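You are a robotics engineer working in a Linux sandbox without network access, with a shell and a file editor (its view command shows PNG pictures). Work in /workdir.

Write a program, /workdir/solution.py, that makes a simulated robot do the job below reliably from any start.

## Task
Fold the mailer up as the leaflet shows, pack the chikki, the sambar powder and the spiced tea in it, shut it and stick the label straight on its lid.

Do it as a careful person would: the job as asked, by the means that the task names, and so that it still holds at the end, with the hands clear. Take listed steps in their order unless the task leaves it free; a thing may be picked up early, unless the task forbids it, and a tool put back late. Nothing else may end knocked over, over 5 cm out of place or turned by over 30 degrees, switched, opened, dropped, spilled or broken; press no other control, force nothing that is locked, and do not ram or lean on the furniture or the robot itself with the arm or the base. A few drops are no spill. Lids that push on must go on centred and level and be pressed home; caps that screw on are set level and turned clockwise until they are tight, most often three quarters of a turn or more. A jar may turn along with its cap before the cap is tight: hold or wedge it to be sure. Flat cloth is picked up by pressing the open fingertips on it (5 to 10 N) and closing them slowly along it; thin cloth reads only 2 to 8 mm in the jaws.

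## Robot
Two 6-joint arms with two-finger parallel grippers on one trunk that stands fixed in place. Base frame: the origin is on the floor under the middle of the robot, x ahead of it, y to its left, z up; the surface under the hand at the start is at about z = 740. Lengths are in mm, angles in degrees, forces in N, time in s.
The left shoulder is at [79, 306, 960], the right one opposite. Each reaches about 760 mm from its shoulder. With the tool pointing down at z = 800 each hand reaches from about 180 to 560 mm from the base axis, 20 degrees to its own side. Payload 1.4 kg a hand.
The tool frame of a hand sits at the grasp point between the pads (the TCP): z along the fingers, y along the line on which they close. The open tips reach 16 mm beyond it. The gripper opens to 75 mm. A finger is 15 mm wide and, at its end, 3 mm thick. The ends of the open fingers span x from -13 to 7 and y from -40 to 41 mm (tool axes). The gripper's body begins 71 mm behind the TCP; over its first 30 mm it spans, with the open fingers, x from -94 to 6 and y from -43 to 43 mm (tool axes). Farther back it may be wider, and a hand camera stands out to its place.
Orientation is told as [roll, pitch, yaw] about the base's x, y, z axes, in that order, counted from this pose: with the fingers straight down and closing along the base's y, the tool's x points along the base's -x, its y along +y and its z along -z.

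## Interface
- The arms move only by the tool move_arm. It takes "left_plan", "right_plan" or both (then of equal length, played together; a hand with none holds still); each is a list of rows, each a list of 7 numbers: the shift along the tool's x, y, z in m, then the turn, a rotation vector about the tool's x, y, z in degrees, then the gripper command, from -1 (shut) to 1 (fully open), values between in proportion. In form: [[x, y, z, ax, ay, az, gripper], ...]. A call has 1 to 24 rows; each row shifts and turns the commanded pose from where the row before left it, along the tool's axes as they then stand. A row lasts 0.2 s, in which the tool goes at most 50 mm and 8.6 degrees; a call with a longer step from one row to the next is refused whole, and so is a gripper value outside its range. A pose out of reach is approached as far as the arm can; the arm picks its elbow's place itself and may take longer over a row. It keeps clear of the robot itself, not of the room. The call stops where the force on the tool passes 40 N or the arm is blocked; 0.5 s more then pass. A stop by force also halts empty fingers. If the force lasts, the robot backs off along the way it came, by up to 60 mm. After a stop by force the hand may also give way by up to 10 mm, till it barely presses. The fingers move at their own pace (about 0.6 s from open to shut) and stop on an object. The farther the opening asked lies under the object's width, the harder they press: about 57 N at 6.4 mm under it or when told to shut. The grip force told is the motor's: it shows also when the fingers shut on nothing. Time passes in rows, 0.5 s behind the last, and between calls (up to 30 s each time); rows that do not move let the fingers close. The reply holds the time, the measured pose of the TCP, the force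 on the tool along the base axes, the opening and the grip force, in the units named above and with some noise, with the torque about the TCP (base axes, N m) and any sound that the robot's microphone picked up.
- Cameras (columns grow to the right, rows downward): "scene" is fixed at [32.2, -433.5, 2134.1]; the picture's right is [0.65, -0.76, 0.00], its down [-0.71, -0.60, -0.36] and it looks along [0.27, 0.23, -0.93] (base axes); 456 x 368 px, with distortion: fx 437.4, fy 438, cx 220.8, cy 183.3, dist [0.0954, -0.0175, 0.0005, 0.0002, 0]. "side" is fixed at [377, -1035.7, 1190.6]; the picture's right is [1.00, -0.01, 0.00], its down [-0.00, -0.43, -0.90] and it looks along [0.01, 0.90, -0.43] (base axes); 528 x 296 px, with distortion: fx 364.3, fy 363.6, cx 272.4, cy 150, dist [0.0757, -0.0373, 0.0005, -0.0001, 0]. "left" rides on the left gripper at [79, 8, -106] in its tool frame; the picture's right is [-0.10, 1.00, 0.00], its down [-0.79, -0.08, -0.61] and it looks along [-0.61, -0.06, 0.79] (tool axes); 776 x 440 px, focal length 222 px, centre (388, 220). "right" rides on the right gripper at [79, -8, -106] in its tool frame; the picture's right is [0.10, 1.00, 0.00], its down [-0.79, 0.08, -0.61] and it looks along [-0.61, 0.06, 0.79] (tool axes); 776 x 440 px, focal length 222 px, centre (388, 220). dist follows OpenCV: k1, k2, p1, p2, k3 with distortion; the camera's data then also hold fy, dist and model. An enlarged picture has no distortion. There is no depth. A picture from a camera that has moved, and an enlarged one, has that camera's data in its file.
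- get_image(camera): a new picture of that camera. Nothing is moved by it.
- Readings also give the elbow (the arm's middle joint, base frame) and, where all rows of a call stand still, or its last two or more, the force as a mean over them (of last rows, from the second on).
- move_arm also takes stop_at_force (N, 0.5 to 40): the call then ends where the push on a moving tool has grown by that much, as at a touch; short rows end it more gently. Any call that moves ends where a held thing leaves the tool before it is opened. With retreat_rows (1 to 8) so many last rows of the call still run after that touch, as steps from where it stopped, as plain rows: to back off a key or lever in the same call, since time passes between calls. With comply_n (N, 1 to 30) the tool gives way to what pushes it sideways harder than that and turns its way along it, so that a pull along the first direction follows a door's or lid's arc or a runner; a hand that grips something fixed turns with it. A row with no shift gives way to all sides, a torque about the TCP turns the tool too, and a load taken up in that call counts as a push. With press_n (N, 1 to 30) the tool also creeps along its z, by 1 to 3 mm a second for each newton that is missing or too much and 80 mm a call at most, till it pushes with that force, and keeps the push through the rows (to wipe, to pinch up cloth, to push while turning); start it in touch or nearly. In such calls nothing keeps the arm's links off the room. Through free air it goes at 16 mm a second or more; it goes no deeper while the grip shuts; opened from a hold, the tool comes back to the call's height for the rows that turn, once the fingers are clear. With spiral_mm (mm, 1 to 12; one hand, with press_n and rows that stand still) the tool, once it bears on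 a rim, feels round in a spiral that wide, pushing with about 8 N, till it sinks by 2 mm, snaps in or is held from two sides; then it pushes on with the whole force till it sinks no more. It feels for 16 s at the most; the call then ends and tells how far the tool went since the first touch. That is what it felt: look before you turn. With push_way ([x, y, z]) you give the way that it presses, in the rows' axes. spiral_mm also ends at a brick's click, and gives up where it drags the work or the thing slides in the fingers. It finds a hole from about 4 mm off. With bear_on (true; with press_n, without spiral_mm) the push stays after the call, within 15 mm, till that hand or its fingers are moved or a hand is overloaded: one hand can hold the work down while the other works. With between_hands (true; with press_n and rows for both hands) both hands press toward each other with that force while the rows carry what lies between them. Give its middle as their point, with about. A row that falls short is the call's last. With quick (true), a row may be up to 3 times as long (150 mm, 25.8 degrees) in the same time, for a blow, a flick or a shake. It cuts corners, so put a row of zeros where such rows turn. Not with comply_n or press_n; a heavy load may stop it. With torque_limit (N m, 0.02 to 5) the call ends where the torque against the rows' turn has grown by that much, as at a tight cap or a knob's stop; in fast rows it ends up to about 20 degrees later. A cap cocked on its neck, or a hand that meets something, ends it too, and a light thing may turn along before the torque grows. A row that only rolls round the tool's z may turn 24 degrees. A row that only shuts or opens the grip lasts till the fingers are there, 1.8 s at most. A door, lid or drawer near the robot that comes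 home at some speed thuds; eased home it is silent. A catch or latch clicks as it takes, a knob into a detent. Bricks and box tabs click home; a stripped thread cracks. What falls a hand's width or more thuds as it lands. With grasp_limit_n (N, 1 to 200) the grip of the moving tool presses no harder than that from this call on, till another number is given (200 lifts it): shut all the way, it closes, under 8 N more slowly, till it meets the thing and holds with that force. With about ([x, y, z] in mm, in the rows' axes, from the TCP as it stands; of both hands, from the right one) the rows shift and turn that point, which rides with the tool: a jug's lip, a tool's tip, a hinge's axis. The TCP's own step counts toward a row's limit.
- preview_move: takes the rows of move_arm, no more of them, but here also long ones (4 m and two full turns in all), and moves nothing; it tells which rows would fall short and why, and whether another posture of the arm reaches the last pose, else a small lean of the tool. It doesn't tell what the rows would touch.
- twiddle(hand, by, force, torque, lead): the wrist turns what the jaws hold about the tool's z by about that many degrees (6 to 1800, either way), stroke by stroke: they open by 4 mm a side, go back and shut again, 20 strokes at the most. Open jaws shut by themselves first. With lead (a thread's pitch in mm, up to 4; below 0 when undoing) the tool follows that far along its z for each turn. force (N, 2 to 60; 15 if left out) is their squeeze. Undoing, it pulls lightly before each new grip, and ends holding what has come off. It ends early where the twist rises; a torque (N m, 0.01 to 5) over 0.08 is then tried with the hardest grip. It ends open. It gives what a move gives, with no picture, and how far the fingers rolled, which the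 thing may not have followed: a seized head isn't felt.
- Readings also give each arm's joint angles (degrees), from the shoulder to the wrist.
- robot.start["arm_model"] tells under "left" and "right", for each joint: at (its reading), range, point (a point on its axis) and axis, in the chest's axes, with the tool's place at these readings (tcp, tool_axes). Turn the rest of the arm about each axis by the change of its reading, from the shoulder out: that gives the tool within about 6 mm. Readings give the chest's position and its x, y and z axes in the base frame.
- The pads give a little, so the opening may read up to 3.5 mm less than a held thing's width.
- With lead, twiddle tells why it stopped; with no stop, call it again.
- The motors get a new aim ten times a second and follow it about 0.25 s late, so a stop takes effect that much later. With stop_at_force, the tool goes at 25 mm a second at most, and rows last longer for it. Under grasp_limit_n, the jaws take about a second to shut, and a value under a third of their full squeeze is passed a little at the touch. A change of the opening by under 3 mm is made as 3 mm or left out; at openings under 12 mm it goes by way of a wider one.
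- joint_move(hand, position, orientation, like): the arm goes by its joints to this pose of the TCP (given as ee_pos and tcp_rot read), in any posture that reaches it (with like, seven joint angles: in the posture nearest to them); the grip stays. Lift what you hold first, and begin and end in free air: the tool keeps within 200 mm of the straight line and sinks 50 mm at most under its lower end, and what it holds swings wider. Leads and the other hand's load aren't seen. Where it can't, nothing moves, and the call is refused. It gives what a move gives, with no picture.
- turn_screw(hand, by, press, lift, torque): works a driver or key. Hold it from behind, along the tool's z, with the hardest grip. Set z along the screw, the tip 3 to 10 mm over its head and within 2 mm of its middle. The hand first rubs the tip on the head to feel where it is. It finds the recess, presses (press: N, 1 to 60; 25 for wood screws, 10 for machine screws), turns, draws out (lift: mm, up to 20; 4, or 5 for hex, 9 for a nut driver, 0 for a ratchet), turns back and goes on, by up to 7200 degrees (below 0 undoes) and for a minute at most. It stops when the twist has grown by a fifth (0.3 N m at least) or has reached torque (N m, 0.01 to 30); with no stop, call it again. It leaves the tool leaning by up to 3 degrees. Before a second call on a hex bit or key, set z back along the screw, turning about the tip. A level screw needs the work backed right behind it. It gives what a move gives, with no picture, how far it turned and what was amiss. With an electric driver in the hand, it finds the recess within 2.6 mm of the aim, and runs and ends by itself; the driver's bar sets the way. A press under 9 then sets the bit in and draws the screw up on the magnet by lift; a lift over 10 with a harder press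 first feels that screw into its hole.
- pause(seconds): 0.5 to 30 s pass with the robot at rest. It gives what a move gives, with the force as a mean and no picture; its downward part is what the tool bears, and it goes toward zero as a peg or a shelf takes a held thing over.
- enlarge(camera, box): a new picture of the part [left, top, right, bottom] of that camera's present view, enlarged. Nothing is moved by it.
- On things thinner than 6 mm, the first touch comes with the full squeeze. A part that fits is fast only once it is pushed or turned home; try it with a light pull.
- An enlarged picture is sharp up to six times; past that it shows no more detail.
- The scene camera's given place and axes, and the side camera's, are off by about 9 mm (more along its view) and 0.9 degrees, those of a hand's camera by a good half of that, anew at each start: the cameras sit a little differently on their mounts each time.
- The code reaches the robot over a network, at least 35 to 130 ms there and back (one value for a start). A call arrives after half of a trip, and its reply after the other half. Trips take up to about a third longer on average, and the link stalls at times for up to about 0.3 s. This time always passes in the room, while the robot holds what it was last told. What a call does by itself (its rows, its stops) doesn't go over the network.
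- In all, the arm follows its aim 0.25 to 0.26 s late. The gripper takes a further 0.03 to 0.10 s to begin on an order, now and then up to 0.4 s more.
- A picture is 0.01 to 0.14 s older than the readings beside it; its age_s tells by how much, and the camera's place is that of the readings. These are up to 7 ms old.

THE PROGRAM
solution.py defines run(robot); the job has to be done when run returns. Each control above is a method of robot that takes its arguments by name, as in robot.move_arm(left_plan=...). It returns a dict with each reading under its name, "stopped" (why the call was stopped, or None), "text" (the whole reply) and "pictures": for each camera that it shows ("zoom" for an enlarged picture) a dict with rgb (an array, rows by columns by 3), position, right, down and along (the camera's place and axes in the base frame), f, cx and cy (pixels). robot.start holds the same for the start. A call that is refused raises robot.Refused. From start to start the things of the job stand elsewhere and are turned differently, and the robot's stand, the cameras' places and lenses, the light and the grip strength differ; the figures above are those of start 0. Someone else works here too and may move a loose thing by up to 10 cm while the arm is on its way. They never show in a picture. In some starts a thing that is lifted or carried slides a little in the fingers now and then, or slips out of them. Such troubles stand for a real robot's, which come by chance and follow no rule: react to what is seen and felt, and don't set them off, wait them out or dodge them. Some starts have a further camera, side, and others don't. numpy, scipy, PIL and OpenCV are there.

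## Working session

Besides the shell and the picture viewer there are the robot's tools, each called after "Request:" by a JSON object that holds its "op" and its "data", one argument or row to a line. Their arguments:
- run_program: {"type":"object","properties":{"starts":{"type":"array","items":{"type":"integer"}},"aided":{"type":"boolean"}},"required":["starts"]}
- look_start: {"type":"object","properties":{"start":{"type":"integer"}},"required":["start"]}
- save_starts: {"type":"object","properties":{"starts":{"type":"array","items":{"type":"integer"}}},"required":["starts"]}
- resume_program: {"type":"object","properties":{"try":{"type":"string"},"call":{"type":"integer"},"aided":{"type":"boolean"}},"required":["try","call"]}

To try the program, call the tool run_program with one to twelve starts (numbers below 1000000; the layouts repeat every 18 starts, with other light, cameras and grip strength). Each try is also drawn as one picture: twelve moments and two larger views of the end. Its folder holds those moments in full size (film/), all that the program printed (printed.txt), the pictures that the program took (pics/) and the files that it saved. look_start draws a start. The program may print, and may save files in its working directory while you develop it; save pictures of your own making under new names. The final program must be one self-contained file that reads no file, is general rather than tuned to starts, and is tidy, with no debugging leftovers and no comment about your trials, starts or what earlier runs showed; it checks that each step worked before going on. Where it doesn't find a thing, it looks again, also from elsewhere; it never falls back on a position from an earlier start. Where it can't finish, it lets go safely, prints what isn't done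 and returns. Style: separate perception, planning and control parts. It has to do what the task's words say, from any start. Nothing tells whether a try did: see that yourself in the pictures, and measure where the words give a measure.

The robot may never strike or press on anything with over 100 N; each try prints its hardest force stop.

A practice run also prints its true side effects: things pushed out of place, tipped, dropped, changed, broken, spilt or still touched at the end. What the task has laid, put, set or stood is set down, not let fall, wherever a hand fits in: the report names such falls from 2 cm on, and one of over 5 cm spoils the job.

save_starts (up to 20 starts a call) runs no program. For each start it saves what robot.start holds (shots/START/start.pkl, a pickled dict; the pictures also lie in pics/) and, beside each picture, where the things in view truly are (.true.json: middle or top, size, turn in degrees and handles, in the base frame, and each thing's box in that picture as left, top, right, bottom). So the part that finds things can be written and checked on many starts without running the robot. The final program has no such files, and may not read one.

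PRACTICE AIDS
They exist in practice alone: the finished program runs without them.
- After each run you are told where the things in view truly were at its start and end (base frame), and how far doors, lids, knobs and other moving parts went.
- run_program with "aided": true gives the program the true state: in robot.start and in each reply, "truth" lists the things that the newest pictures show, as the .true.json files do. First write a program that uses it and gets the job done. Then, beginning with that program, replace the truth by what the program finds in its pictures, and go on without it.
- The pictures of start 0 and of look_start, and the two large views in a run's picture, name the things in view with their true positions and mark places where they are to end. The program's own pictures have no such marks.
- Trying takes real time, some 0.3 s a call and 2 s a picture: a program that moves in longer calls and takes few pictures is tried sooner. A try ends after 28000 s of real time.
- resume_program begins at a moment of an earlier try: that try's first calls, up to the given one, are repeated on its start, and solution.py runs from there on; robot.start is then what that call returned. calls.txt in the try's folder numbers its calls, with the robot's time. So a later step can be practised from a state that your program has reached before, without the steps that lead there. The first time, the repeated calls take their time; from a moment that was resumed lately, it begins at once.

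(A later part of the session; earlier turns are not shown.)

```bash
cd /workdir; cat parts/44_manoeuvres.py
```

```text
# ============================================================================
# Planning: the manoeuvres that hold the mailer
# ============================================================================

WALL_X, WALL_TOP = 94.8, 66.0


def strip(side):
    return [("outer", side), ("top", side), ("inner", side)]


def ears(side):
    return [("front ear", side), ("back ear", side)]


def walls(side):
    return ["front"] + strip(side) + ears(side)


class Press(Manoeuvre):
    """Fingertips bear on one of some spots."""

    working, leeway = 12, 40

    def __init__(self, hand, angles, spots, touched, stances=STANCES, gap=0):
        super().__init__(hand, angles)
        self.spots, self.touched, self.stances, self.gap = np.array(spots, float), touched, stances, gap

    def variants(self):
        return itertools.product(self.spots, self.stances)

    def cost(self):
        return 0.5 * (1 + self.variant[1][2, 2])

    def aim(self):
        return touch(*self.variant, gap=self.gap)

    def stages(self):
        aim = Aim(self.variant[0] + EZ * 4, self.variant[1], self.gap, (0, 0, 14))
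        return [(aim.backed(32), {})] + [(aim, changes) for changes in self.changes]


class Straddle(Manoeuvre):
    """Pinches the standing front wall down to its foot, where it holds the base against the lid's pull."""

    touched, working, leeway = ("table", "base", "front"), 75, 130

    def variants(self):
        return (22, 15, 30)

    def cost(self):
        return abs(self.variant - 22) / 30

    def aim(self, y, up, gap, force=0):
        rotation = stance(90 - 90 * self.side, self.side * self.variant)
        place = vec(-15 * self.side, y, CARD) + rotation[:, 2] * up / rotation[2, 2]
        return Aim(place, rotation, gap, (7, 0, 16), -EZ * force)

    def stages(self):
        return [(self.aim(-45, 40, 75), {}), (self.aim(-59, 0, 3), {"base": 0})]


class EarGrip(Manoeuvre):
    """Pinches a folded ear, by which its wall can be set upright."""

    working = 100
    UPRIGHT = 87.5  # a side wall's top lands on a wall that leans in, and on the ear of one that leans far out

    def __init__(self, hand, angles, name):
        super().__init__(hand, angles)
        self.name, self.wall, self.touched = name, PANELS[name].parent, [name]

    def variants(self):
        return itertools.product(range(-30, 50, 5), SIDES)

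    def cost(self):
        return abs(self.variant[0]) / 200

    def aim(self, gap, out=0, changes=()):
        """The fingers point down along the ear, slanting toward its crease."""
        (slant, flip, *_), (side, end) = self.variant, np.sign(PANELS[self.name].crease[:2])
        spot, way = (side * (133 + max(slant, 0) / 8), end * 94.5), heading((-side * sind(slant), -end * cosd(slant)))
        return pinch(self.name, spot, way, flip, {**self.angles, **dict(changes)}, gap, out)

    def stages(self):
        upright = {self.wall: 90}
        return [(self.aim(22, 30), {}), (self.aim(22), {}), (self.aim(3, 0, upright), upright)]


class WallGrip(Manoeuvre):
    """Pinches a finished side wall from above, to hold the box or to drag it."""

    working = 40

    def __init__(self, hand, angles):
        super().__init__(hand, angles)
        self.touched = walls(self.side)

    def variants(self):
        return itertools.product((15, 5, 25, -5), (-12, -25))

    def cost(self):
        return abs(self.variant[0] - 15) / 100 + abs(self.variant[1] + 12) / 200

    def aim(self, gap, out=0):
        pitch, y = self.variant
        rotation = stance(-90, 0, pitch)
        return Aim(vec(self.side * WALL_X, y, 40) - rotation[:, 2] * out, rotation, gap)

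    def stages(self):
        return [(self.aim(32, 32), {}), (self.aim(32), {})]


# ============================================================================
# Planning: the manoeuvres that fold the walls
# ============================================================================

class Lever(Manoeuvre):
    """Starts a flat panel: one fingertip pins its crease, the other squeezes its edge, and the hand tips over."""

    touched = ["table"] + NAMES
    # how far from the middle line, the panel's width there, how far to tip, the pull toward the crease, seconds held
    PLANS = {"inner": ((0,), 61.4, 40, 6, 2), "front": ((50, 78), 62.3, 38, 7, 2), "back": ((112,), 61, 45, 7, 4)}

    def __init__(self, hand, angles, name):
        super().__init__(hand, angles)
        self.name, self.panel = name, PANELS[name]
        self.spots, width, self.top, self.pull, self.hold = self.PLANS.get(name) or self.PLANS[name[0]]
        self.inset, self.span = 1 if name == "back" else 2, width - 3
        self.rest = -2.4  # the tilt with one fingertip on the card and the other barely on the table

    def variants(self):
        return itertools.product(SIDES, self.spots, (0, -15, 15))

    def cost(self):
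        return abs(self.variant[2]) / 30 + (self.variant[1] - self.spots[0]) / 200

    def aim(self, tilt, width, gap, force=0, up=0, pinning=1.0, pull=0):
        """width: between the fingertips; pinning: the share of the force that is shifted to the one on the crease."""
        panel, (flip, spot, lean) = self.panel, self.variant
        upright = rot(panel.out * lean) @ tool_axes(-EZ, -panel.out * flip)
        corner = -7.5 * np.sign(upright[2, 0]) * bool(lean)
        pin = panel.crease + EX * self.side * spot + panel.out * self.inset + EZ * (CARD / 2 + up)
        pin += panel.axis * (upright[:, 0] @ panel.axis) * corner
        aim = Aim(pin, rot(panel.axis * (tilt + self.rest)) @ upright, gap, (corner, flip * width / 2, 16),
                  -EZ * force - panel.out * pull)
        return aim.on_point((corner, flip * width / 2 * pinning, 16))

    def stages(self):
        return [(self.aim(tilt, self.span, self.span), {self.name: tilt}) for tilt in (0, self.top)]


class PushOver(Manoeuvre):
    """Folds the started front wall: a finger's pad drives its edge, then the fingertip its face."""

    touched, working = ("table", "front"), 70
    WIDTH, TOP = 62.3, 149

    def variants(self):
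        return itertools.product((30, 20, 40), (10, 15))

    def cost(self):
        return abs(self.variant[0] - 30) / 50 + (self.variant[1] - 10) / 25

    def aim(self, angle, over, drive=0, load=1.0, out=0, up=0):
        """over: how far the fingertip reaches past the edge; drive: the push along the panel."""
        panel, rotation = PANELS["front"], stance(0, *self.variant)
        bent, pointing = panel.bend(angle), rotation[:, 2]
        outward, normal, slant = bent[:3, :3] @ panel.out, bent[:3, 2], unit(pointing * (0, 1, 1))
        edge = apply(bent, panel.crease + EX * 15 + panel.out * self.WIDTH - EZ * CARD / 2)
        if slant @ normal < 0:
            tip, lever = edge + pointing * over / (pointing @ slant), self.WIDTH
        else:
            tip, lever = edge - outward * over, self.WIDTH - over
        gap = np.interp(angle, (45, 100), (75, 25))
        ears = 0.5 * max(angle - 136, 0)  # from there on they bear on the side walls
        push = normal * load * (moment(max(angle, 11), 190) / lever + ears) - outward * drive
        aim = Aim(tip + panel.out * out + EZ * up, rotation, gap, (5, -np.sign(rotation[1, 1]) * gap / 2, 16), push)
        return aim.into(placed("base", self.angles))

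    def stages(self):
        return [(self.aim(angle, over), {"front": angle}) for angle, over in ((14, 15), (70, 16), (self.TOP, 18))]


class LiftBack(Manoeuvre):
    """Folds the back wall by the lid, which is pinched at its wing."""

    working, FOLD = 100, 35
    # for each of three grips the back, lid and wing angles that it leads through
    LIFTS = [[(45, -10, 35), (76, -20, 35)], [(82, -21, 35), (108, -30, 35)],
             [(100, -32, 30), (122, -44, 30), (138, -51, 30)]]
    END = (82, -27, 0)

    def __init__(self, hand, angles):
        super().__init__(hand, angles)
        self.wing = "wing", self.side
        self.touched = [self.wing, "lid"]
        self.lifts = [lift for lift in self.LIFTS if spring_back(lift[-1][0]) > angles["back"] + 5] or self.LIFTS[-1:]

    def variants(self):
        """The fingers' slant on the wing in each lift; the wrist needs more of it as the wall comes up."""
        return itertools.product(*[(0, -10, 10), (10, 20), (32, 24, 38)][-len(self.lifts):])

    def cost(self):
        return (abs(self.variant[0]) + abs(self.variant[-1] - 32)) / 100

    def shape(self, back, lid, wing):
        return {"back": back, "lid": lid, self.wing: wing}

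    def aim(self, shape, slant, gap=0, load=1.0, out=0):
        side, angles = self.side, self.shape(*shape)
        aim = pinch(self.wing, (side * 105, 170), 90 + side * (90 + slant), side, angles, gap, out)
        _, along, normal = placed("back", angles)[:3, :3].T
        across = (moment(shape[0], 190) - moment(shape[1], 174)) / 62.7 + 0.4
        return aim.but(push=load * (across * normal - 4 * along))

    def ready(self, out=0):
        """The open fingers round the wing as it lies."""
        lid, slant = placed("lid", self.angles)[:3, :3], self.variant[0]
        aim = self.aim((self.angles["back"], self.angles["lid"], self.FOLD), slant, 32, 0)
        return aim.moved(lid @ vec(self.side * cosd(slant) * out, sind(slant) * out,
                                   (self.angles[self.wing] - self.FOLD) / 5.5))

    def stages(self):
        moments = [(lift[end], slant) for slant, lift in zip(self.variant, self.lifts) for end in (0, -1)]
        return [(self.ready(48), {})] + [(self.aim(shape, slant, 3), self.shape(*shape))
                                         for shape, slant in moments + [(self.END, self.variant[-1])]]


class EarFold(EarGrip):
    """Folds an ear in, pinched by its faces, as far as the hand has room to."""

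    def variants(self):
        return itertools.product(range(-10, 66, 5), SIDES, (144, 122))

    def cost(self):
        return (144 - self.variant[2]) / 60

    def start(self):
        """The angle that the shutting fingers turn the ear to; the more they slant, the nearer the wing is."""
        return max(self.angles[self.name], 0) + 12 + max(self.variant[0], 0) / 4

    def ready(self, gap, out=0):
        ahead = {self.name: self.start()}
        return self.aim(gap, out, ahead).moved(self.aim(0).place - self.aim(0, 0, ahead).place)

    def shape(self, angle):
        return {self.name: angle, self.wall: min(self.angles[self.wall], 84)}

    def stages(self):
        shapes = [self.shape(angle) for angle in (45, 65, 85, 105, 122, 133, 144)
                  if self.start() < angle <= self.variant[2]]
        return [(self.ready(26, out), {}) for out in (35, 0)] + [(self.aim(3, 0, each), each) for each in shapes]


def strip_shape(side, outer, rest, lead=0):
    """The angles of a side strip whose two further creases are bent by so much in all."""
    return dict(zip(strip(side), (outer, (rest - lead) / 2, (rest + lead) / 2)))


class Scoop(Manoeuvre):
    """Raises an outer side wall: a finger slides under the started strip, and the jaws take it up by its end."""

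    WAY, END = [(12, 28), (30, 24), (60, 20), (90, 18)], (52, 16)  # the outer crease, and the two others together

    def __init__(self, hand, angles):
        super().__init__(hand, angles)
        self.touched = strip(self.side) + ["table"]

    def variants(self):
        return range(-20, 25, 5)

    def under(self, x, z):
        rotation = stance(-90, 0, self.variant)
        rotation = rot(EY * self.side * 52) @ rotation
        return Aim((self.side * x, 0, z), rotation, 30, (0, np.sign(rotation[0, 1] * self.side) * 18, 16))

    def now(self):
        return {name: self.angles[name] for name in strip(self.side)}

    def shape(self, outer, rest):
        return strip_shape(self.side, outer, rest, 14)

    def aim(self, shape, gap=0, out=0):
        rotation = rot(EY * self.side * (90 - sum(shape.values()))) @ stance(-90, 0, self.variant)
        return Aim(apply(placed(("inner", self.side), shape), (self.side * (217 + out), 0, CARD / 2)), rotation, gap)

    def stages(self):
        shapes = [self.shape(*each) for each in self.WAY]
        return [(self.under(x, 4), {}) for x in (245, 220)] + [(self.aim(each, 3), each) for each in shapes]


class Roll(Manoeuvre):
    """Rolls an inner wall over the ears and down into the box, between one finger within and one without."""

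    working = 80
    # how far the two inner creases are bent together, the hand's lean, the outer wall's angle
    WAY = [(40, 35, 70), (55, 32, 80), (73, 27, 87), (93, 22, 87), (113, 14, 87), (132, 6, 88), (151, 0, 89),
           (165, 0, 90), (180, 0, 90)]

    def __init__(self, hand, angles):
        super().__init__(hand, angles)
        self.touched = strip(self.side) + ears(self.side)

    def variants(self):
        return range(-10, 25, 5)

    def cost(self):
        return abs(self.variant - 10) / 100

    def aim(self, rest, lean, outer, load=1.0, off=0):
        side, shape = self.side, strip_shape(self.side, outer, rest)
        inner, rotation = placed(("inner", side), shape), rot(EY * side * lean) @ stance(-90, 0, self.variant)
        tip, finger, gap = apply(inner, (side * 214, -8, -off)), -np.sign(rotation[0, 1] * side), 60
        if rest > 83:
            top, across = apply(placed(("outer", side), shape), (side * 161.2, -8, 0)), -finger * rotation[:, 1]
            gap = max((top - tip) @ across, (side * 99.7 - tip[0]) / across[0]) + np.interp(rest, (83, 113), (10, 0))
            gap = np.clip(gap + off / 2, 0, 72)
        push = inner[:3, 2] * moment(rest / 2, 112) / 46 * (np.interp(rest, (93, 132), (1, 0)), 1, 1)
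        push -= (side * np.interp(rest, (55, 93, 132), (0, 1.5, 0)), 0, np.interp(rest, (93, 132, 165), (0, 2, 0)))
        return Aim(tip, rotation, gap, (0, finger * (gap / 2 + np.interp(rest, (65, 123), (3.5, 0))), 16), push * load)

    def now(self):
        outer, top, inner = (self.angles[name] for name in strip(self.side))
        return min(top + inner, 145), outer

    def lean(self, rest, outer):
        """A wall that has sprung out after rolling is hooked, and needs more lean till it stands again."""
        return min(np.interp(rest, *np.array([(20, 38, 0)] + self.WAY).T[:2]) + (87 - outer) * step(rest, 50, 80), 50)

    def ready(self, off):
        rest, outer = self.now()
        return self.aim(rest, self.lean(rest, outer), outer, 0, off)

    def way(self):
        rest, outer = self.now()
        upright = [(rest - 6, self.lean(rest, each), each, 0) for each in np.linspace(outer, 89, 5)[1:]]
        return upright * bool(rest > 60) + [each for each in self.WAY if each[0] > rest + 5]

    def stages(self):
        """The back wall is held upright meanwhile."""
        way = [(self.aim(*each), {**strip_shape(self.side, each[2], each[0]), "back": 91}) for each in self.way()]
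        return [(self.ready(0), {})] + way


# ============================================================================
# Planning: the manoeuvres that close the lid
# ============================================================================

class LidFold(Manoeuvre):
    """Folds a wing or the flap, pinched by its faces; the lid is swayed to where the arm has room."""

    working = 100

    def __init__(self, hand, angles, name):
        super().__init__(hand, angles)
        self.name, self.touched, side = name, [name], self.side
        if name == "flap":
            self.spots, self.ways = [(side * x, 272) for x in (0, 30, 55)], [-90 - side * a for a in range(0, 51, 10)]
            self.top, self.lids, self.leave = 118, (-40, -30, -20, -5), 14
        else:
            self.spots, self.ways = [(side * 122, 197), (side * 120, 180)], [-90 - side * a for a in range(0, 81, 10)]
            self.top, self.lids, self.leave = 110, (-25, -15, -5, 5), 17

    def variants(self):
        return itertools.product(self.spots, self.ways, SIDES, self.lids, self.lids)

    def cost(self):
        early, late = self.variant[3:]
        return (abs(early - self.angles["lid"]) + abs(late - early)) / 200

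    def aim(self, lid, angle, gap=0, out=0):
        return pinch(self.name, *self.variant[:3], {**self.angles, "lid": lid, self.name: angle}, gap, out)

    def way(self):
        """The lid's angle and the panel's, from now till the panel is bent farthest."""
        lid, angle = self.angles["lid"], self.angles[self.name]
        return [(np.interp(part, (0, 0.35, 1), (lid, *self.variant[3:])), angle + (self.top - angle) * part)
                for part in np.linspace(0, 1, 7)]

    def end(self):
        return self.leave - 14, max(spring_back(self.top), self.angles[self.name])

    def stages(self):
        way = self.way()
        moments = [(*way[0], 34, 42)] + [(*each, 3, 0) for each in way[::2]] + [(*self.end(), 34, 38)]
        return [(self.aim(*each), {"lid": each[0], self.name: each[1]}) for each in moments]


class LidRaise(LidFold):
    """Only stands the lid up, by a wing that stays as it is."""

    def __init__(self, hand, angles):
        super().__init__(hand, angles, ("wing", -hand.sign))
        self.ways = [-90 - self.side * slant for slant in range(30, 111, 10)]
        self.top, self.lids = angles[self.name], (0,)


class WingRoll(Manoeuvre):
    """Bends a wing on toward the lid's inside, between one fingertip on it and one on the lid's back."""

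    working, TOP = 60, 159

    def __init__(self, hand, angles):
        super().__init__(hand, angles)
        self.wing = "wing", self.side
        self.touched = [self.wing, "lid"]

    def variants(self):
        return itertools.product(range(10, 50, 5), (-20, -10, 0, 10, 20), SIDES)

    def way(self):
        return [angle for angle in (20, 45, 70, 90, 110, 125, 140) if angle > self.angles[self.wing] + 5] + [self.TOP]

    def shape(self, angle, lid):
        """lid: its angle at rest, from which the push on the wing sways it a little."""
        return {"lid": lid + np.interp(angle, (0, 45, 90, 125), (0, 5, 2, 0)), self.wing: angle}

    def aim(self, shape, off=0, load=1.0, gap=None):
        (slant, lean, flip), side, angle = self.variant, self.side, shape[self.wing]
        lid, wing = (placed(name, {**self.angles, **shape}) for name in ("lid", self.wing))
        pointing = (-side * cosd(slant) * cosd(lean), -sind(slant), -cosd(slant) * sind(lean))
        rotation, normal = lid[:3, :3] @ tool_axes(pointing, EZ * flip * side), lid[:3, 2]
        tip, closing = apply(wing, (side * 128, 193.7, -off)), rotation[:, 1] @ normal
        if gap is None:
            gap = min(75, (tip - lid[:3, 3]) @ normal / abs(closing) + np.interp(angle, (90, 120, 138), (75, 14, 0)))
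        push = wing[:3, 2] * 170 * np.radians(np.clip(angle, 0, 0.365 * angle + 6.7)) / 41 * load
        push -= normal * (push @ normal) * np.interp(angle, (115, 138), (0, 1))
        across = gap / 2 + np.interp(angle, (0, 40, 70, 120), (6, 3.5, 3, 0))
        return Aim(tip, rotation, gap, (np.interp(angle, (20, 60), (0, 4)), np.sign(closing) * across, 16), push)

    def ready(self, out=0):
        return self.aim({self.wing: self.angles[self.wing]}, 12, 0).moved(EX * self.side * out)

    def stages(self):
        shapes = [self.shape(angle, self.angles["lid"]) for angle in self.way()]
        return [(self.ready(), {})] + [(self.aim(each), each) for each in shapes]


class Shut(Manoeuvre):
    """Brings the lid down with one fingertip on its back, while the other keeps the flap aimed into the box."""

    touched, working = ("flap", "lid", "front"), 70
    # the lid's angle, the flap's, where the fingertip is on the flap, the hand's pitch
    WAY = [(14, 104, 43, 5), (28, 104, 43, 8), (42, 106, 43, 10), (52, 113, 43, 12), (58, 113, 42, 12),
           (64, 113, 39, 12), (71, 109, 32, 12)]

    def variants(self):
        return itertools.product((0, -15 * self.side), (0, 10 * self.side, 20 * self.side), (0, 180))

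    def clip(self, lid, flap, reach, pitch, slack=0, off=0, load=1.0):
        """slack: how far the finger at the lid's back stays off it."""
        (x, lean, camera), shape, rest = self.variant, {"back": 90, "lid": lid, "flap": flap}, self.angles["flap"]
        lid_frame, flap_frame, rotation = placed("lid", shape), placed("flap", shape), stance(camera, lean, pitch)
        normal, hinge = lid_frame[:3, 2], vec(x, 59, 64.2)
        finger = np.sign(rotation[:, 1] @ normal)
        tip, across = apply(flap_frame, (x, 236.6 + reach, -off)), finger * rotation[:, 1]
        gap = min(75, (tip - lid_frame[:3, 3]) @ normal / (across @ normal) + slack)
        on_flap = flap_frame[:3, 2] * 290 * np.clip((flap - rest) / (0.6 * rest + 11), 0, 1) / reach
        missing = np.interp(lid, (0, 12), (0, 300)) - cross(tip - hinge, on_flap)[0]
        on_lid = max(missing / cross(tip - across * gap - hinge, normal)[0], 0) * np.interp(slack, (0, 14), (1, 0))
        on = (0, finger * (gap / 2 + np.interp(flap, (70, 130), (2.5, 0))), 16)
        return Aim(tip, rotation, gap, on, load * (on_flap + normal * on_lid) * (1, 0.15, 0.8))

    def ready(self, off):
        return self.clip(self.angles["lid"], self.angles["flap"], 43, 5, 50, off, 0)

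    def way(self):
        """Aims, each with the lid's and the flap's angle, till the flap is within the front wall."""
        lid = self.angles["lid"]
        moments = [(lid + 3, max(85, self.angles["flap"]), 43, 2, 40), (max(lid, 6), 100, 43, 3, 8)]
        moments += [each for each in self.WAY if each[0] > min(lid, 45)]
        return [(self.clip(*each), {"lid": each[0], "flap": each[1]}) for each in moments]

    def press(self, lid, along, load, off=0):
        """One fingertip on the lid's back, so far from its hinge."""
        (x, lean, camera), frame = self.variant, placed("lid", {"back": 90, "lid": lid})
        rotation = stance(camera, lean, np.interp(lid, (70, 90), (15, 0)))
        return Aim(apply(frame, (x, 121.7 + along, -off)), rotation, 75, (0, np.sign(rotation[1, 1]) * 39, 16),
                   frame[:3, 2] * load * 355 / along)

    def stages(self):
        closing = [(self.ready(14), {})] + self.way() if self.angles["lid"] < 62 else []
        return closing + [(self.press(lid, 90, 0), {"lid": lid, "flap": 92}) for lid in (75, 90)]


# ============================================================================
# Planning: the manoeuvres with the cartons and the label
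# ============================================================================

# x and height at which each carton lies in the box, well clear of the wings that slide down beside the walls
BERTHS = {"chikki": (38, 0), "sambar powder": (-19, 0), "spiced tea": (-19, 22)}
LABEL_ON_LID = pose((10, 0, WALL_TOP))


def within_box(frame):
    return (np.abs(frame[:2, 3]) < (85, 50)).all()


def berths(name):
    """The poses at which a carton may be let go in the box."""
    x, level = BERTHS[name]
    return [pose((x, 4, CARD + 1 + level), rot(EZ * yaw)) for yaw in (90, -90)]


class Carry(Manoeuvre):
    """Takes a carton by its long sides from where it lies to one of some poses."""

    touched, working = ["table", "base"] + walls(1) + walls(-1), 75

    def __init__(self, hand, angles, size, source, targets):
        super().__init__(hand, angles)
        self.size, self.source, self.targets = size, source, targets

    @property
    def target(self):
        return self.variant[-1]

    def variants(self):
        return itertools.product(range(-40, 41, 10), (0, -10, 10), (0, 180), (25, 13), (0, -0.3, 0.3), self.targets)

    def cost(self):
        pitch, lean, _, slack, along, _ = self.variant
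        return abs(pitch) / 200 + abs(lean) / 25 + (25 - slack) / 40 + 2 * abs(along)

    def grip(self, gap, up=0):
        """In the carton's frame; the fingers' lowest corner stays clear of the table."""
        pitch, lean, turn, _, along, _ = self.variant
        rotation = rot(EX * lean) @ rot(EY * pitch) @ rot(EZ * turn) @ FINGERS_DOWN
        height = max(7 + abs(lean) / 3, self.size[2] - 20) + abs(pitch) / 20
        return Aim((along * self.size[0], 0, height + up), rotation, gap)

    def load(self):
        return apply(inverse(self.grip(0).tcp), np.mgrid[-3:4, -3:4:3, :1].reshape(3, -1).T * self.size / 6)

    def take(self, source, up=0):
        return self.grip(min(self.size[1] + self.variant[3], 75), up).into(source)

    def put(self, gap, up=0):
        return self.grip(gap).into(self.target).moved(EZ * up)

    def stages(self):
        return [(self.take(self.source, up), {}) for up in (0, 50)] + [
            (self.put(self.size[1] + 5, up), {}) for up in (0, 80)]


class Stick(Manoeuvre):
    """Takes the label by its free end, and lays it on the lid from its far end on."""

    touched, working = (("thing", 0), "lid", "front", "flap"), 28
    FREE = 79  # the label's length ahead of the fingertips

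    def __init__(self, hand, angles, source):
        """The feeder is the first of the blocks."""
        super().__init__(hand, angles)
        self.source = source

    def variants(self):
        return itertools.product(range(-60, 76, 15), (15, 25, 35, 45), SIDES)

    def cost(self):
        return abs(self.variant[0]) / 300 + abs(self.variant[1] - 25) / 100

    def grip(self, gap, out=0, up=0):
        """In the label's frame."""
        slant, pitch, flip = self.variant
        spot = vec(np.interp(slant, (-45, 45), (-16, 16)), LABEL[1] / 2 - self.FREE, up)
        return Aim(spot, rot(EX * -pitch) @ tool_axes((-sind(slant), cosd(slant), 0), EZ * flip), gap).backed(out)

    def view(self):
        """From here the camera sees the label's whole face."""
        return self.grip(40, 35, 45)

    def load(self):
        """The label droops from the fingers."""
        points = [(x, y, -0.6 * (y + self.FREE - LABEL[1] / 2)) for x in (-30, 0, 30) for y in (-20, 10, 35)]
        return apply(inverse(self.grip(0).tcp), points)

    def lay(self, up, gap=0, out=0):
        """With the fingers so high, the label's far end meets the lid where it is to lie."""
        short = self.FREE - np.sqrt(self.FREE ** 2 - up ** 2) + 0.02 * up
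        return self.grip(gap, out, up).moved(EY * short).into(LABEL_ON_LID)

    def stages(self):
        taking = [aim.into(self.source) for aim in (self.view(), self.grip(26, 30), self.grip(26))]
        return [(aim, {}) for aim in taking + [self.lay(58, 2), self.lay(12, 2)]]

    def low_sweep(self, frame):
        """The balls of the arm while the other hand pins the label."""
        return np.array([self.hand.balls_at(aim.into(frame)) for aim in (self.lay(20), self.lay(12, 12, 25))])


def label_presser(hand, angles, y):
    stances = [stance(90 + hand.sign * turn, -hand.sign * lean, pitch)
               for turn in (45, 70, 90, 110) for lean in (15, 25, 35) for pitch in (0, -15, -25)]
    return Press(hand, angles, [apply(LABEL_ON_LID, (0, y, 0))], ["lid", "flap"], stances)


def plan_stick(hands, frame, angles, source, blocks):
    """The way of taking the label that has most room, and leaves most for the other hand to pin it."""
    best, most = None, -np.inf
    for hand, other in (hands, hands[::-1]):
        stick, pin = Stick(hand, angles, source), label_presser(other, angles, 28)
        for stick.variant, cost, ease in zip(*stick.rate(frame, blocks)):
            if min(ease, 0.9) - 2 * cost > most:
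                worth = min(ease, 0.9, pin.choose(frame, blocks, stick.low_sweep(frame))) - 2 * cost
                if worth > most:
                    best, most = (stick, stick.variant), worth
    stick, stick.variant = best
    return stick
```

```bash
cd /workdir; cat dev/mont.py; python3 dev/mont.py viz/lab46.png 1.0 runs/094_start46/side_{26,29,32,35}.jpg; python3 dev/mont.py viz/lab50.png 1.0 runs/094_start50/side_{26,29,32,35}.jpg;  python3 dev/mont.py viz/labown.png 0.8 runs/094_start46/own_{29,32,35}.jpg runs/094_start50/own_{29,32,35}.jpg
```

```text
import sys,cv2,numpy as np
# mont.py out scale files...
out,sc=sys.argv[1],float(sys.argv[2]); ims=[cv2.imread(f) for f in sys.argv[3:]]
ims=[cv2.resize(i,(int(776*sc),int(440*sc)),interpolation=cv2.INTER_AREA) for i in ims]
for i,f in zip(ims,sys.argv[3:]): cv2.putText(i,f.split('start')[-1].replace('.jpg','').replace('.png',''),(3,14),0,0.45,(0,255,255),1)
n=2 if sc>0.7 else 3
while len(ims)%n: ims.append(ims[0]*0)
cv2.imwrite(out,np.vstack([np.hstack(ims[i:i+n]) for i in range(0,len(ims),n)]))
```

View /workdir/viz/lab46.png

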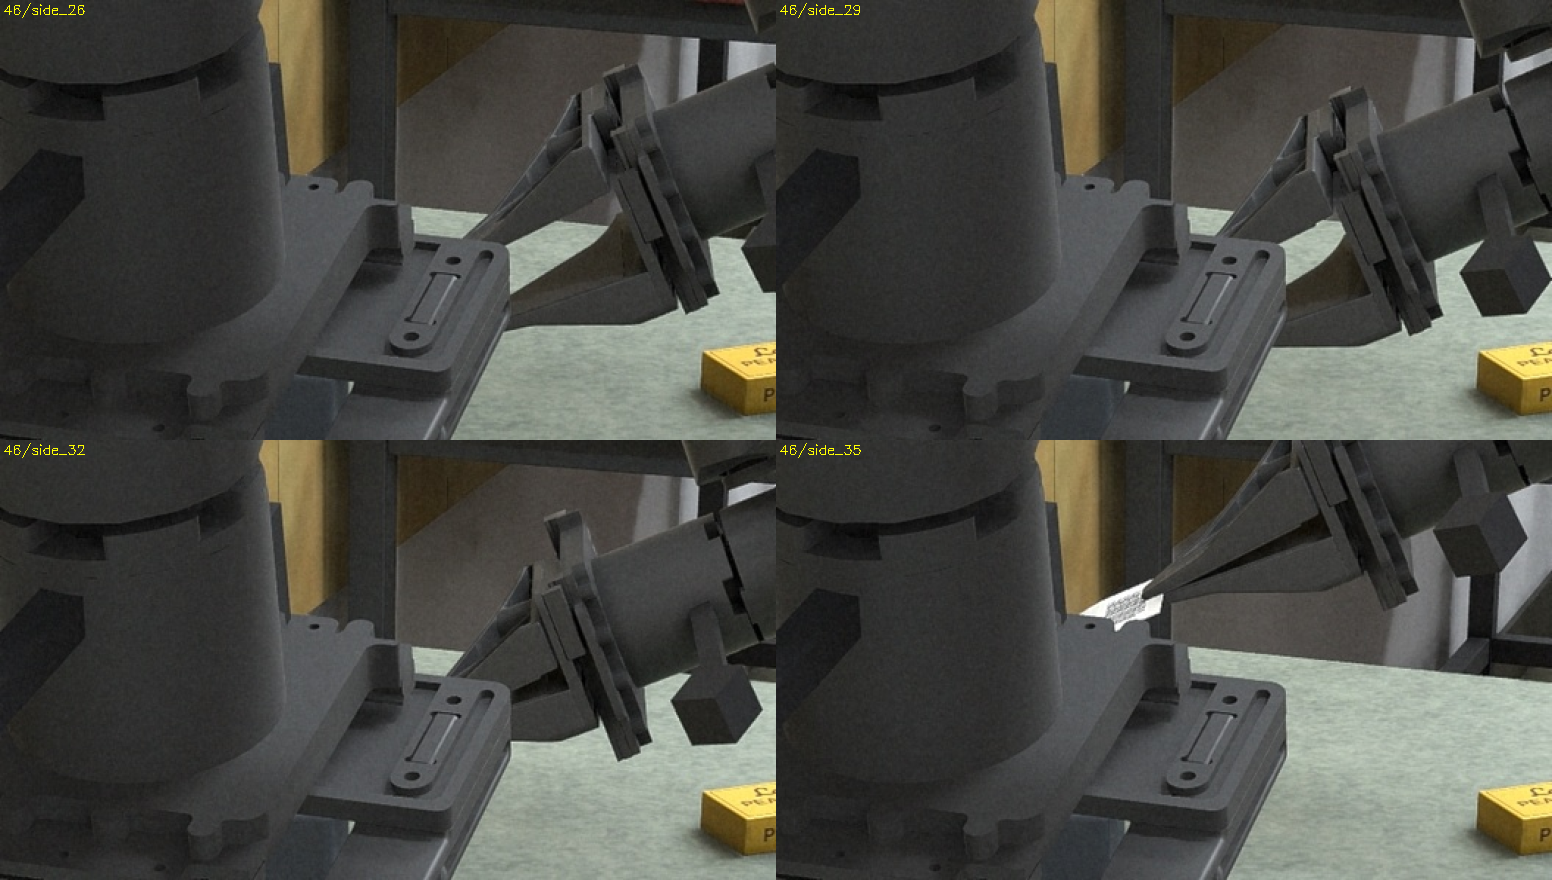

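View /workdir/viz/lab50.png

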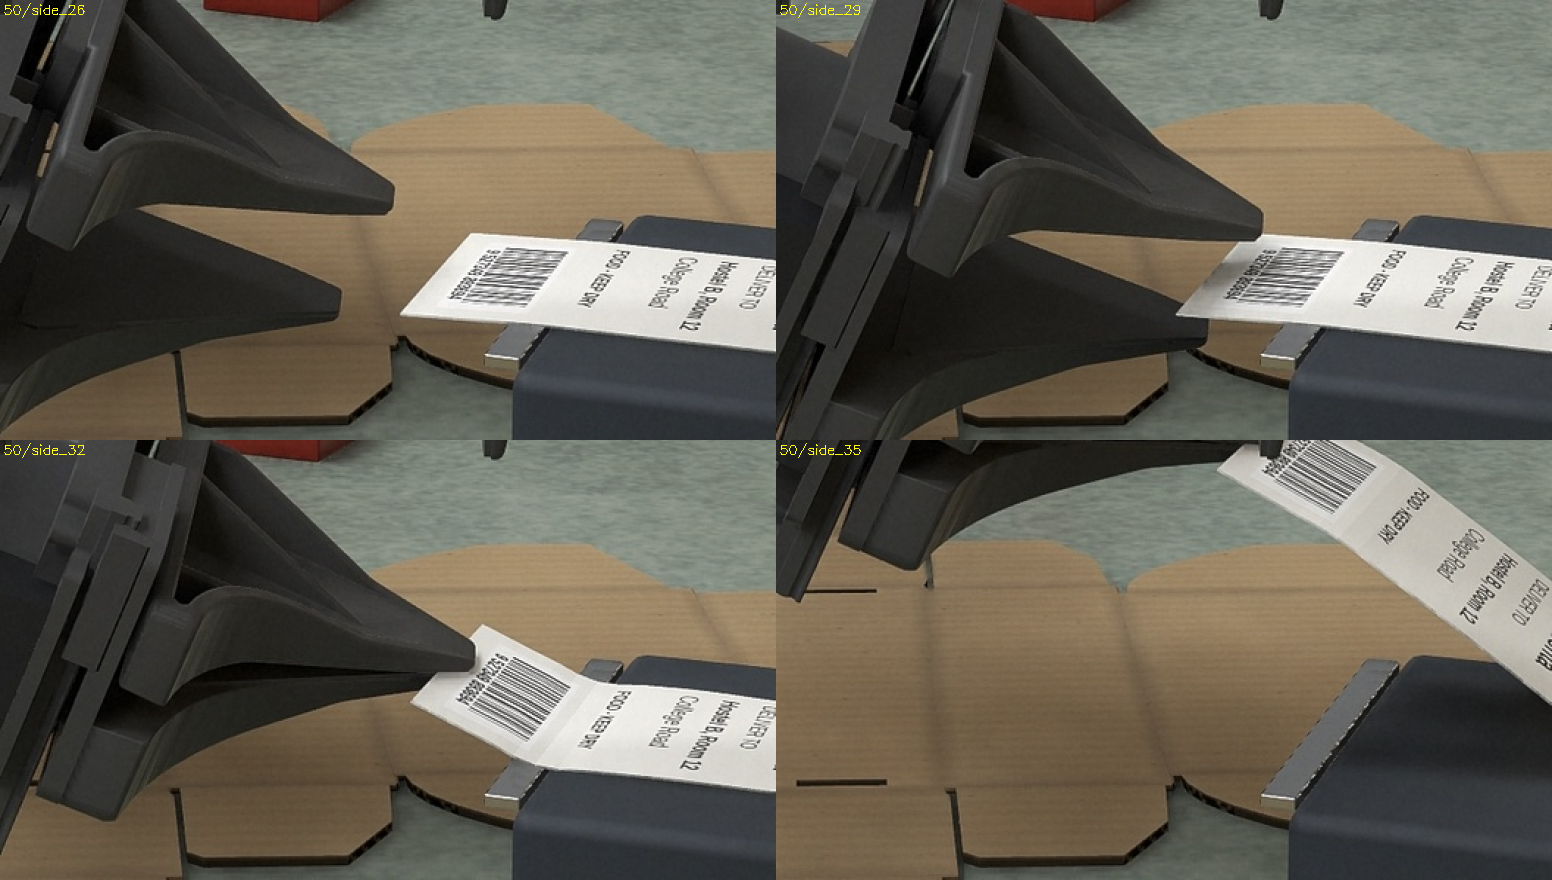

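View /workdir/viz/labown.png

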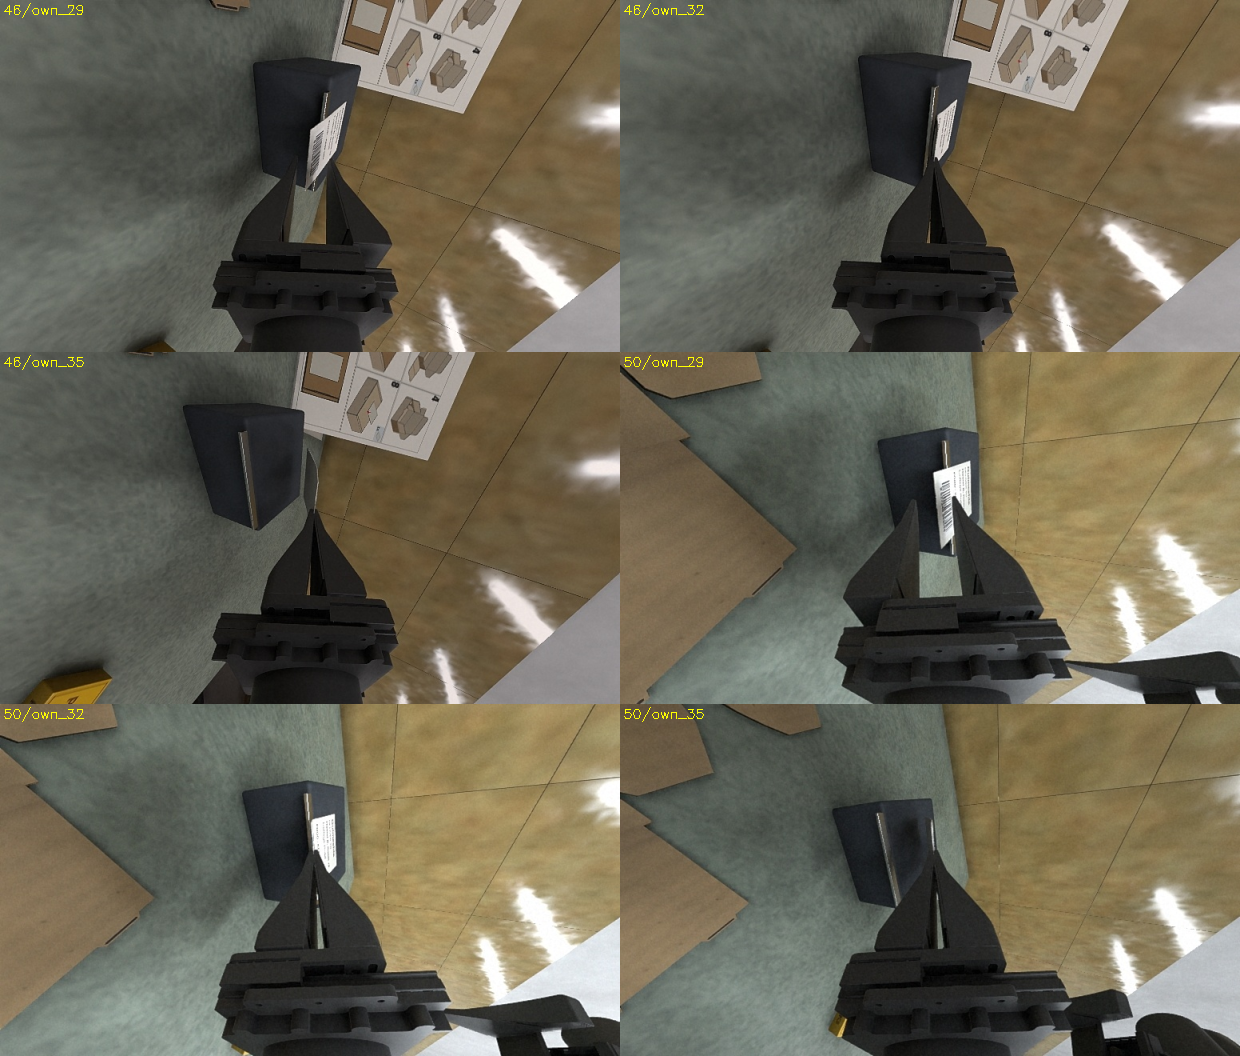

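```bash
cd /workdir; for s in 46 38 40 49 50 53; do echo "--- $s"; grep -A14 'take_label' runs/093_start$s/log.txt | cut -c1-170 | head -16; grep 'label [01]' runs/093_start$s/log.txt | tail -1; done
```

```text
--- 46
== #508 t996 cpu99 take_label
   park L
    #511 look R None q0.00/0 d [0. 0. 0.] E(370 5 -90) T(370 5 -90 t0) 
    label 0.95 (545 -317 -75) label T(545 -311 815 y-74 t0)
     #512 go R [335.6 122.1  91.3] e [ 1.8 -0.6 -3.1] trim [-1.4  0.5  2.5] F [ 1.1 -1.2  2.1] g25.6 i+=95
     #513 go R [330.3 141.8  77. ] e [-0.4  2.1  1.5] trim [-1.1 -1.2  1.3] F [-0.9 -2.   2.1] g25.6 
     #514 go R [330.3 141.8  77. ] e [1.1 3.6 8.9] trim [-1.1 -1.2  1.3] F [-0.1 -0.7  1.9] g0.0 
     #515 go R [327.2 153.4 147. ] e [-1.1  0.9  2.8] trim [-1.1 -1.2  1.3] F [ 1.1 -0.4 -0.7] g0.0 
   -> label T(569 -307 816 y-80 t1)
== #515 t1013 cpu100 lay_label Stick
   choose Press L 1.30 ([10. 28. 66.],t15>-180,c159) 
    #517 look R True q0.74/206 d [-2.1 -2.4  0.5] E(372 4 -90) T(370 5 -90 t0) 
     #518 go R [ 10.   -7.5 136. ] e [-0.7 -2.2 -1.2] trim [0.5 1.8 0.9] F [ 2.2 -1.6  1.2] g0.0 back=91
     #519 go R [ 10.   -7.5 130. ] e [ 0.9  0.4 -0.9] trim [-0.2  1.5  1.7] F [-0.2  0.1 -0.1] g0.0 
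     #520 go R [ 10.  -11.6 120. ] e [0.9 0.6 0.2] trim [-0.7  1.2  1.5] F [0.9 0.4 1.8] g0.0 
    label 1.00 (305 6 -101) label T(569 -307 816 y-80 t1)
--- 38
== #584 t1171 cpu124 take_label
   park L
    #587 look R True q0.76/17 d [-1.8 -1.7 -1.9] E(349 2 -90) T(361 -6 -92 t0) 
    label 0.96 (536 -231 -70) label T(540 -245 815 y-72 t0)
     #588 go R [251.1 136.2  89.5] e [ 0.4 -2.3 -3.6] trim [-0.3  1.8  2.9] F [0.5 0.5 2.7] g25.8 
     #589 go R [244.  155.4  75.1] e [-0.3  1.9  0.7] trim [-0.1  0.3  2.4] F [ 1.8 -1.6  1.8] g25.8 
     #590 go R [244.  155.4  75.1] e [-0.5  5.3 10.3] trim [-0.1  0.3  2.4] F [ 1.  -1.2  3.6] g0.0 
     #591 go R [239.8 166.6 145.1] e [-0.6  0.9  1.7] trim [-0.1  0.3  2.4] F [ 0.4 -0.2 -0.9] g0.0 
   -> label T(545 -242 865 y-71 t41)
== #591 t1188 cpu125 lay_label Stick
   choose Press L 1.30 ([10. 28. 66.],t15>-180,c159) 
    #593 look R True q0.67/188 d [-0.3 -4.   1.4] E(352 3 -91) T(361 -6 -92 t0) 
     #594 go R [ 10.   -7.5 136. ] e [ 1.5 -2.4 -3.4] trim [-1.2  1.9  2.7] F [ 1.8 -0.2  1. ] g0.0 
     #595 go R [ 10.   -7.5 130. ] e [-0.5 -0.1  0.9] trim [-0.7  2.   2. ] F [-1.3  0.8 -0.9] g0.0 
     #596 go R [ 10.  -11.6 120. ] e [ 1.3 -0.3 -0.6] trim [-1.4  2.2  2.2] F [0.2 0.7 1.2] g0.0 
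    label 1.00 (354 -7 -90) label T(364 -16 804 y-92 t2)
--- 40
== #534 t1040 cpu115 take_label
   park L
    #537 look R None q0.13/2 d [0. 0. 0.] E(354 51 -90) T(362 57 -89 t0) t-=85/93 i-=95/86
    label 0.99 (545 -248 -81) label T(558 -235 815 y-80 t0)
     #538 go R [308.1 137.4  89.2] e [-1.1 -4.4 -8. ] trim [0.9 3.5 6.4] F [-0.  -1.2  2.4] g25.7 
     #539 go R [304.8 157.6  74.8] e [-0.8  3.8  2.3] trim [1.5 0.4 4.5] F [ 1.  -3.8  1.5] g25.7 
#540 STOP move_arm ['right_plan'] stopped in row 3 (right hand): the held thing left the tool; the commanded pose is now the measured one
#540 TEXT stopped in row 3 (right hand): the held thing left the tool; the commanded pose is now the measured one
     #540 go R [304.8 157.6  74.8] e [-0.8  6.7 14. ] trim [0. 0. 0.] F [-0.7  0.1 -0.4] g5.8/0 
     #541 go R [302.8 169.4 144.8] e [ 0.7 -1.2 -3.5] trim [0. 0. 0.] F [-0.5 -0.6 -0.9] g0.2/53 
   -> label T(560 -235 857 y-80 t42)
== #541 t1056 cpu116 lay_label Stick
   choose Press L 1.30 ([10. 28. 66.],t15>-180,c159) 
    #543 look R True q0.74/192 d [-1.1 -3.  -0.1] E(355 50 -90) T(362 57 -89 t0) t-=85/93 i-=95/86
     #544 go R [ 10.   -7.5 136. ] e [ 1.3 -4.7 -3.3] trim [-1.   3.7  2.7] F [ 1.7 -1.5  1.3] g0.2/53 
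    label 1.00 (354 42 -91) label T(362 48 804 y-90 t2)
--- 49
== #542 t1089 cpu104 take_label
    #544 look R True q0.78/38 d [-1.2 -2.3 -1.8] E(372 7 -88) T(371 19 -87 t0) 
    label 0.89 (665 -234 -95) label T(672 -215 815 y-94 t0)
     #545 go R [245.  229.1  90.6] e [ 0.6 -2.1 -3.5] trim [-0.4  1.7  2.8] F [ 1.4  1.3 -0.7] g25.9 
     #546 go R [247.6 249.4  76.3] e [-0.2  0.2  0.9] trim [-0.3  1.5  2.1] F [ 0.1 -2.3  1.1] g25.9 
     #547 go R [247.6 249.4  76.3] e [-0.9  5.8 10.3] trim [-0.3  1.5  2.1] F [ 0.  -1.5  1.1] g0.1/50 
     #548 go R [249.2 261.3 146.3] e [-2.2  0.4 -0.2] trim [-0.3  1.5  2.1] F [ 0.2 -3.5 -1.6] g0.1/50 
   -> label T(674 -216 862 y-94 t42)
== #548 t1103 cpu105 lay_label Stick
   choose Press L 1.30 ([10. 28. 66.],t15>-180,c159) 
    #550 look R True q0.68/194 d [-0.7 -4.2  2.1] E(375 8 -88) T(371 19 -87 t0) 
     #551 go R [ 10.   -7.5 136. ] e [ 4.6 -2.4 -4.5] trim [-3.7  1.9  3.6] F [ 2.6 -0.7  1.3] g0.1/50 
     #552 go R [ 10.   -7.5 130. ] e [-2.6  0.9  1.1] trim [-1.6  1.2  2.7] F [ 5.1 -0.5 -0.1] g0.1/50 
     #553 go R [ 10.  -11.6 120. ] e [ 0.6 -0.3 -1. ] trim [-1.9  1.4  3.2] F [1.5 0.2 0.7] g0.1/50 
     #554 go R [ 10. -19. 111.] e [-0.6  0.5 -0.3] trim [-1.6  1.1  3.4] F [1.1 1.6 1.7] g0.1/50 
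    label 1.00 (380 -6 -89) label T(375 6 804 y-88 t2)
--- 50
== #675 t1309 cpu168 take_label
   park L
    #678 look R True q0.72/86 d [-2.4 -3.7 -0.9] E(337 7 -99) T(350 8 -100 t0) lid=90/82
    label 0.98 (411 -242 -109) label T(422 -241 815 y-110 t0)
     #679 go R [224.1  58.7  88. ] e [ 0.5 -1.2 -1.5] trim [-0.4  1.   1.2] F [-2.4  1.1 -0.9] g25.6 
     #680 go R [227.7  78.9  73.6] e [-0.8  1.2  0.8] trim [0.2 0.  0.6] F [ 1.4 -2.9  2.7] g25.6 
     #681 go R [227.7  78.9  73.6] e [-1.7  2.5 11.2] trim [0.2 0.  0.6] F [-0.4 -2.5  4.8] g0.2/44 
     #682 go R [229.7  90.7 143.6] e [-0.4  0.   2.1] trim [0.2 0.  0.6] F [-1.9  0.8 -0.9] g0.2/45 
   -> label T(426 -242 863 y-109 t41)
== #682 t1328 cpu169 lay_label Stick
   choose Press L 1.30 ([10. 28. 66.],t15>-180,c159) 
    #684 look R True q0.66/190 d [-0.2 -2.9  1.3] E(339 6 -99) T(350 8 -100 t0) lid=89/82
     #685 go R [ 10.   -7.5 136. ] e [ 1.6 -1.7 -0.7] trim [-1.3  1.3  0.6] F [-1.5 -0.9  0.7] g0.2/45 
     #686 go R [ 10.   -7.5 130. ] e [ 0.1  0.8 -0.9] trim [-1.4  0.7  1.3] F [-0.6 -0.7  2.2] g0.2/45 
     #687 go R [ 10.  -11.6 120. ] e [-0.7 -0.2  0.3] trim [-1.1  0.8  1.2] F [ 0.3  0.4 -0.2] g0.2/44 
    label 1.01 (339 -6 -100) label T(349 -5 804 y-100 t2)
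--- 53
== #616 t1196 cpu130 take_label
    #618 look R True q0.75/72 d [0.1 0.2 1.2] E(364 22 -91) T(369 19 -92 t0) t-=85/93 i-=94/86
    label 0.97 (500 -128 -120) label T(502 -132 815 y-121 t0)
     #619 go R [121.8  90.3  89.4] e [-0.9  0.5 -0.4] trim [ 0.7 -0.4  0.3] F [ 0.4 -0.2  1.1] g25.9 
     #620 go R [131.7 108.2  75. ] e [ 0.6  0.1 -0.1] trim [ 0.3 -0.5  0.4] F [-2.  -0.1  0.7] g25.9 
     #621 go R [131.7 108.2  75. ] e [ 2.3  2.2 12.2] trim [ 0.3 -0.5  0.4] F [ 1.2 -1.4  3.2] g0.4/38 
     #622 go R [137.5 118.7 145. ] e [-1.2  1.8  0.3] trim [ 0.3 -0.5  0.4] F [-2.6  2.3 -2.4] g0.4/37 
   -> label T(507 -131 860 y-120 t41)
== #622 t1210 cpu131 lay_label Stick
   choose Press L 1.30 ([10. 28. 66.],t15>-180,c159) 
    #624 look R True q0.69/174 d [-1.6 -3.1  0.9] E(366 21 -91) T(369 19 -92 t0) t-=85/93 i-=94/86
     #625 go R [ 10.   -7.5 136. ] e [-1.   0.4 -1.8] trim [ 0.8 -0.3  1.4] F [ 3.2 -1.2  1.7] g0.4/38 
     #626 go R [ 10.   -7.5 130. ] e [-0.7 -0.4 -0.1] trim [1.4 0.  1.5] F [-1.3  0.4  1.5] g0.4/37 
     #627 go R [ 10.  -11.6 120. ] e [ 1.8  0.7 -0.2] trim [ 0.5 -0.4  1.6] F [ 0.6 -0.5  0.7] g0.4/38 
     #628 go R [ 10. -19. 111.] e [0.3 0.1 0.3] trim [ 0.3 -0.4  1.5] F [0.3 0.1 0.8] g0.4/38 
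    label 0.99 (366 10 -91) label T(371 8 804 y-91 t2)
```

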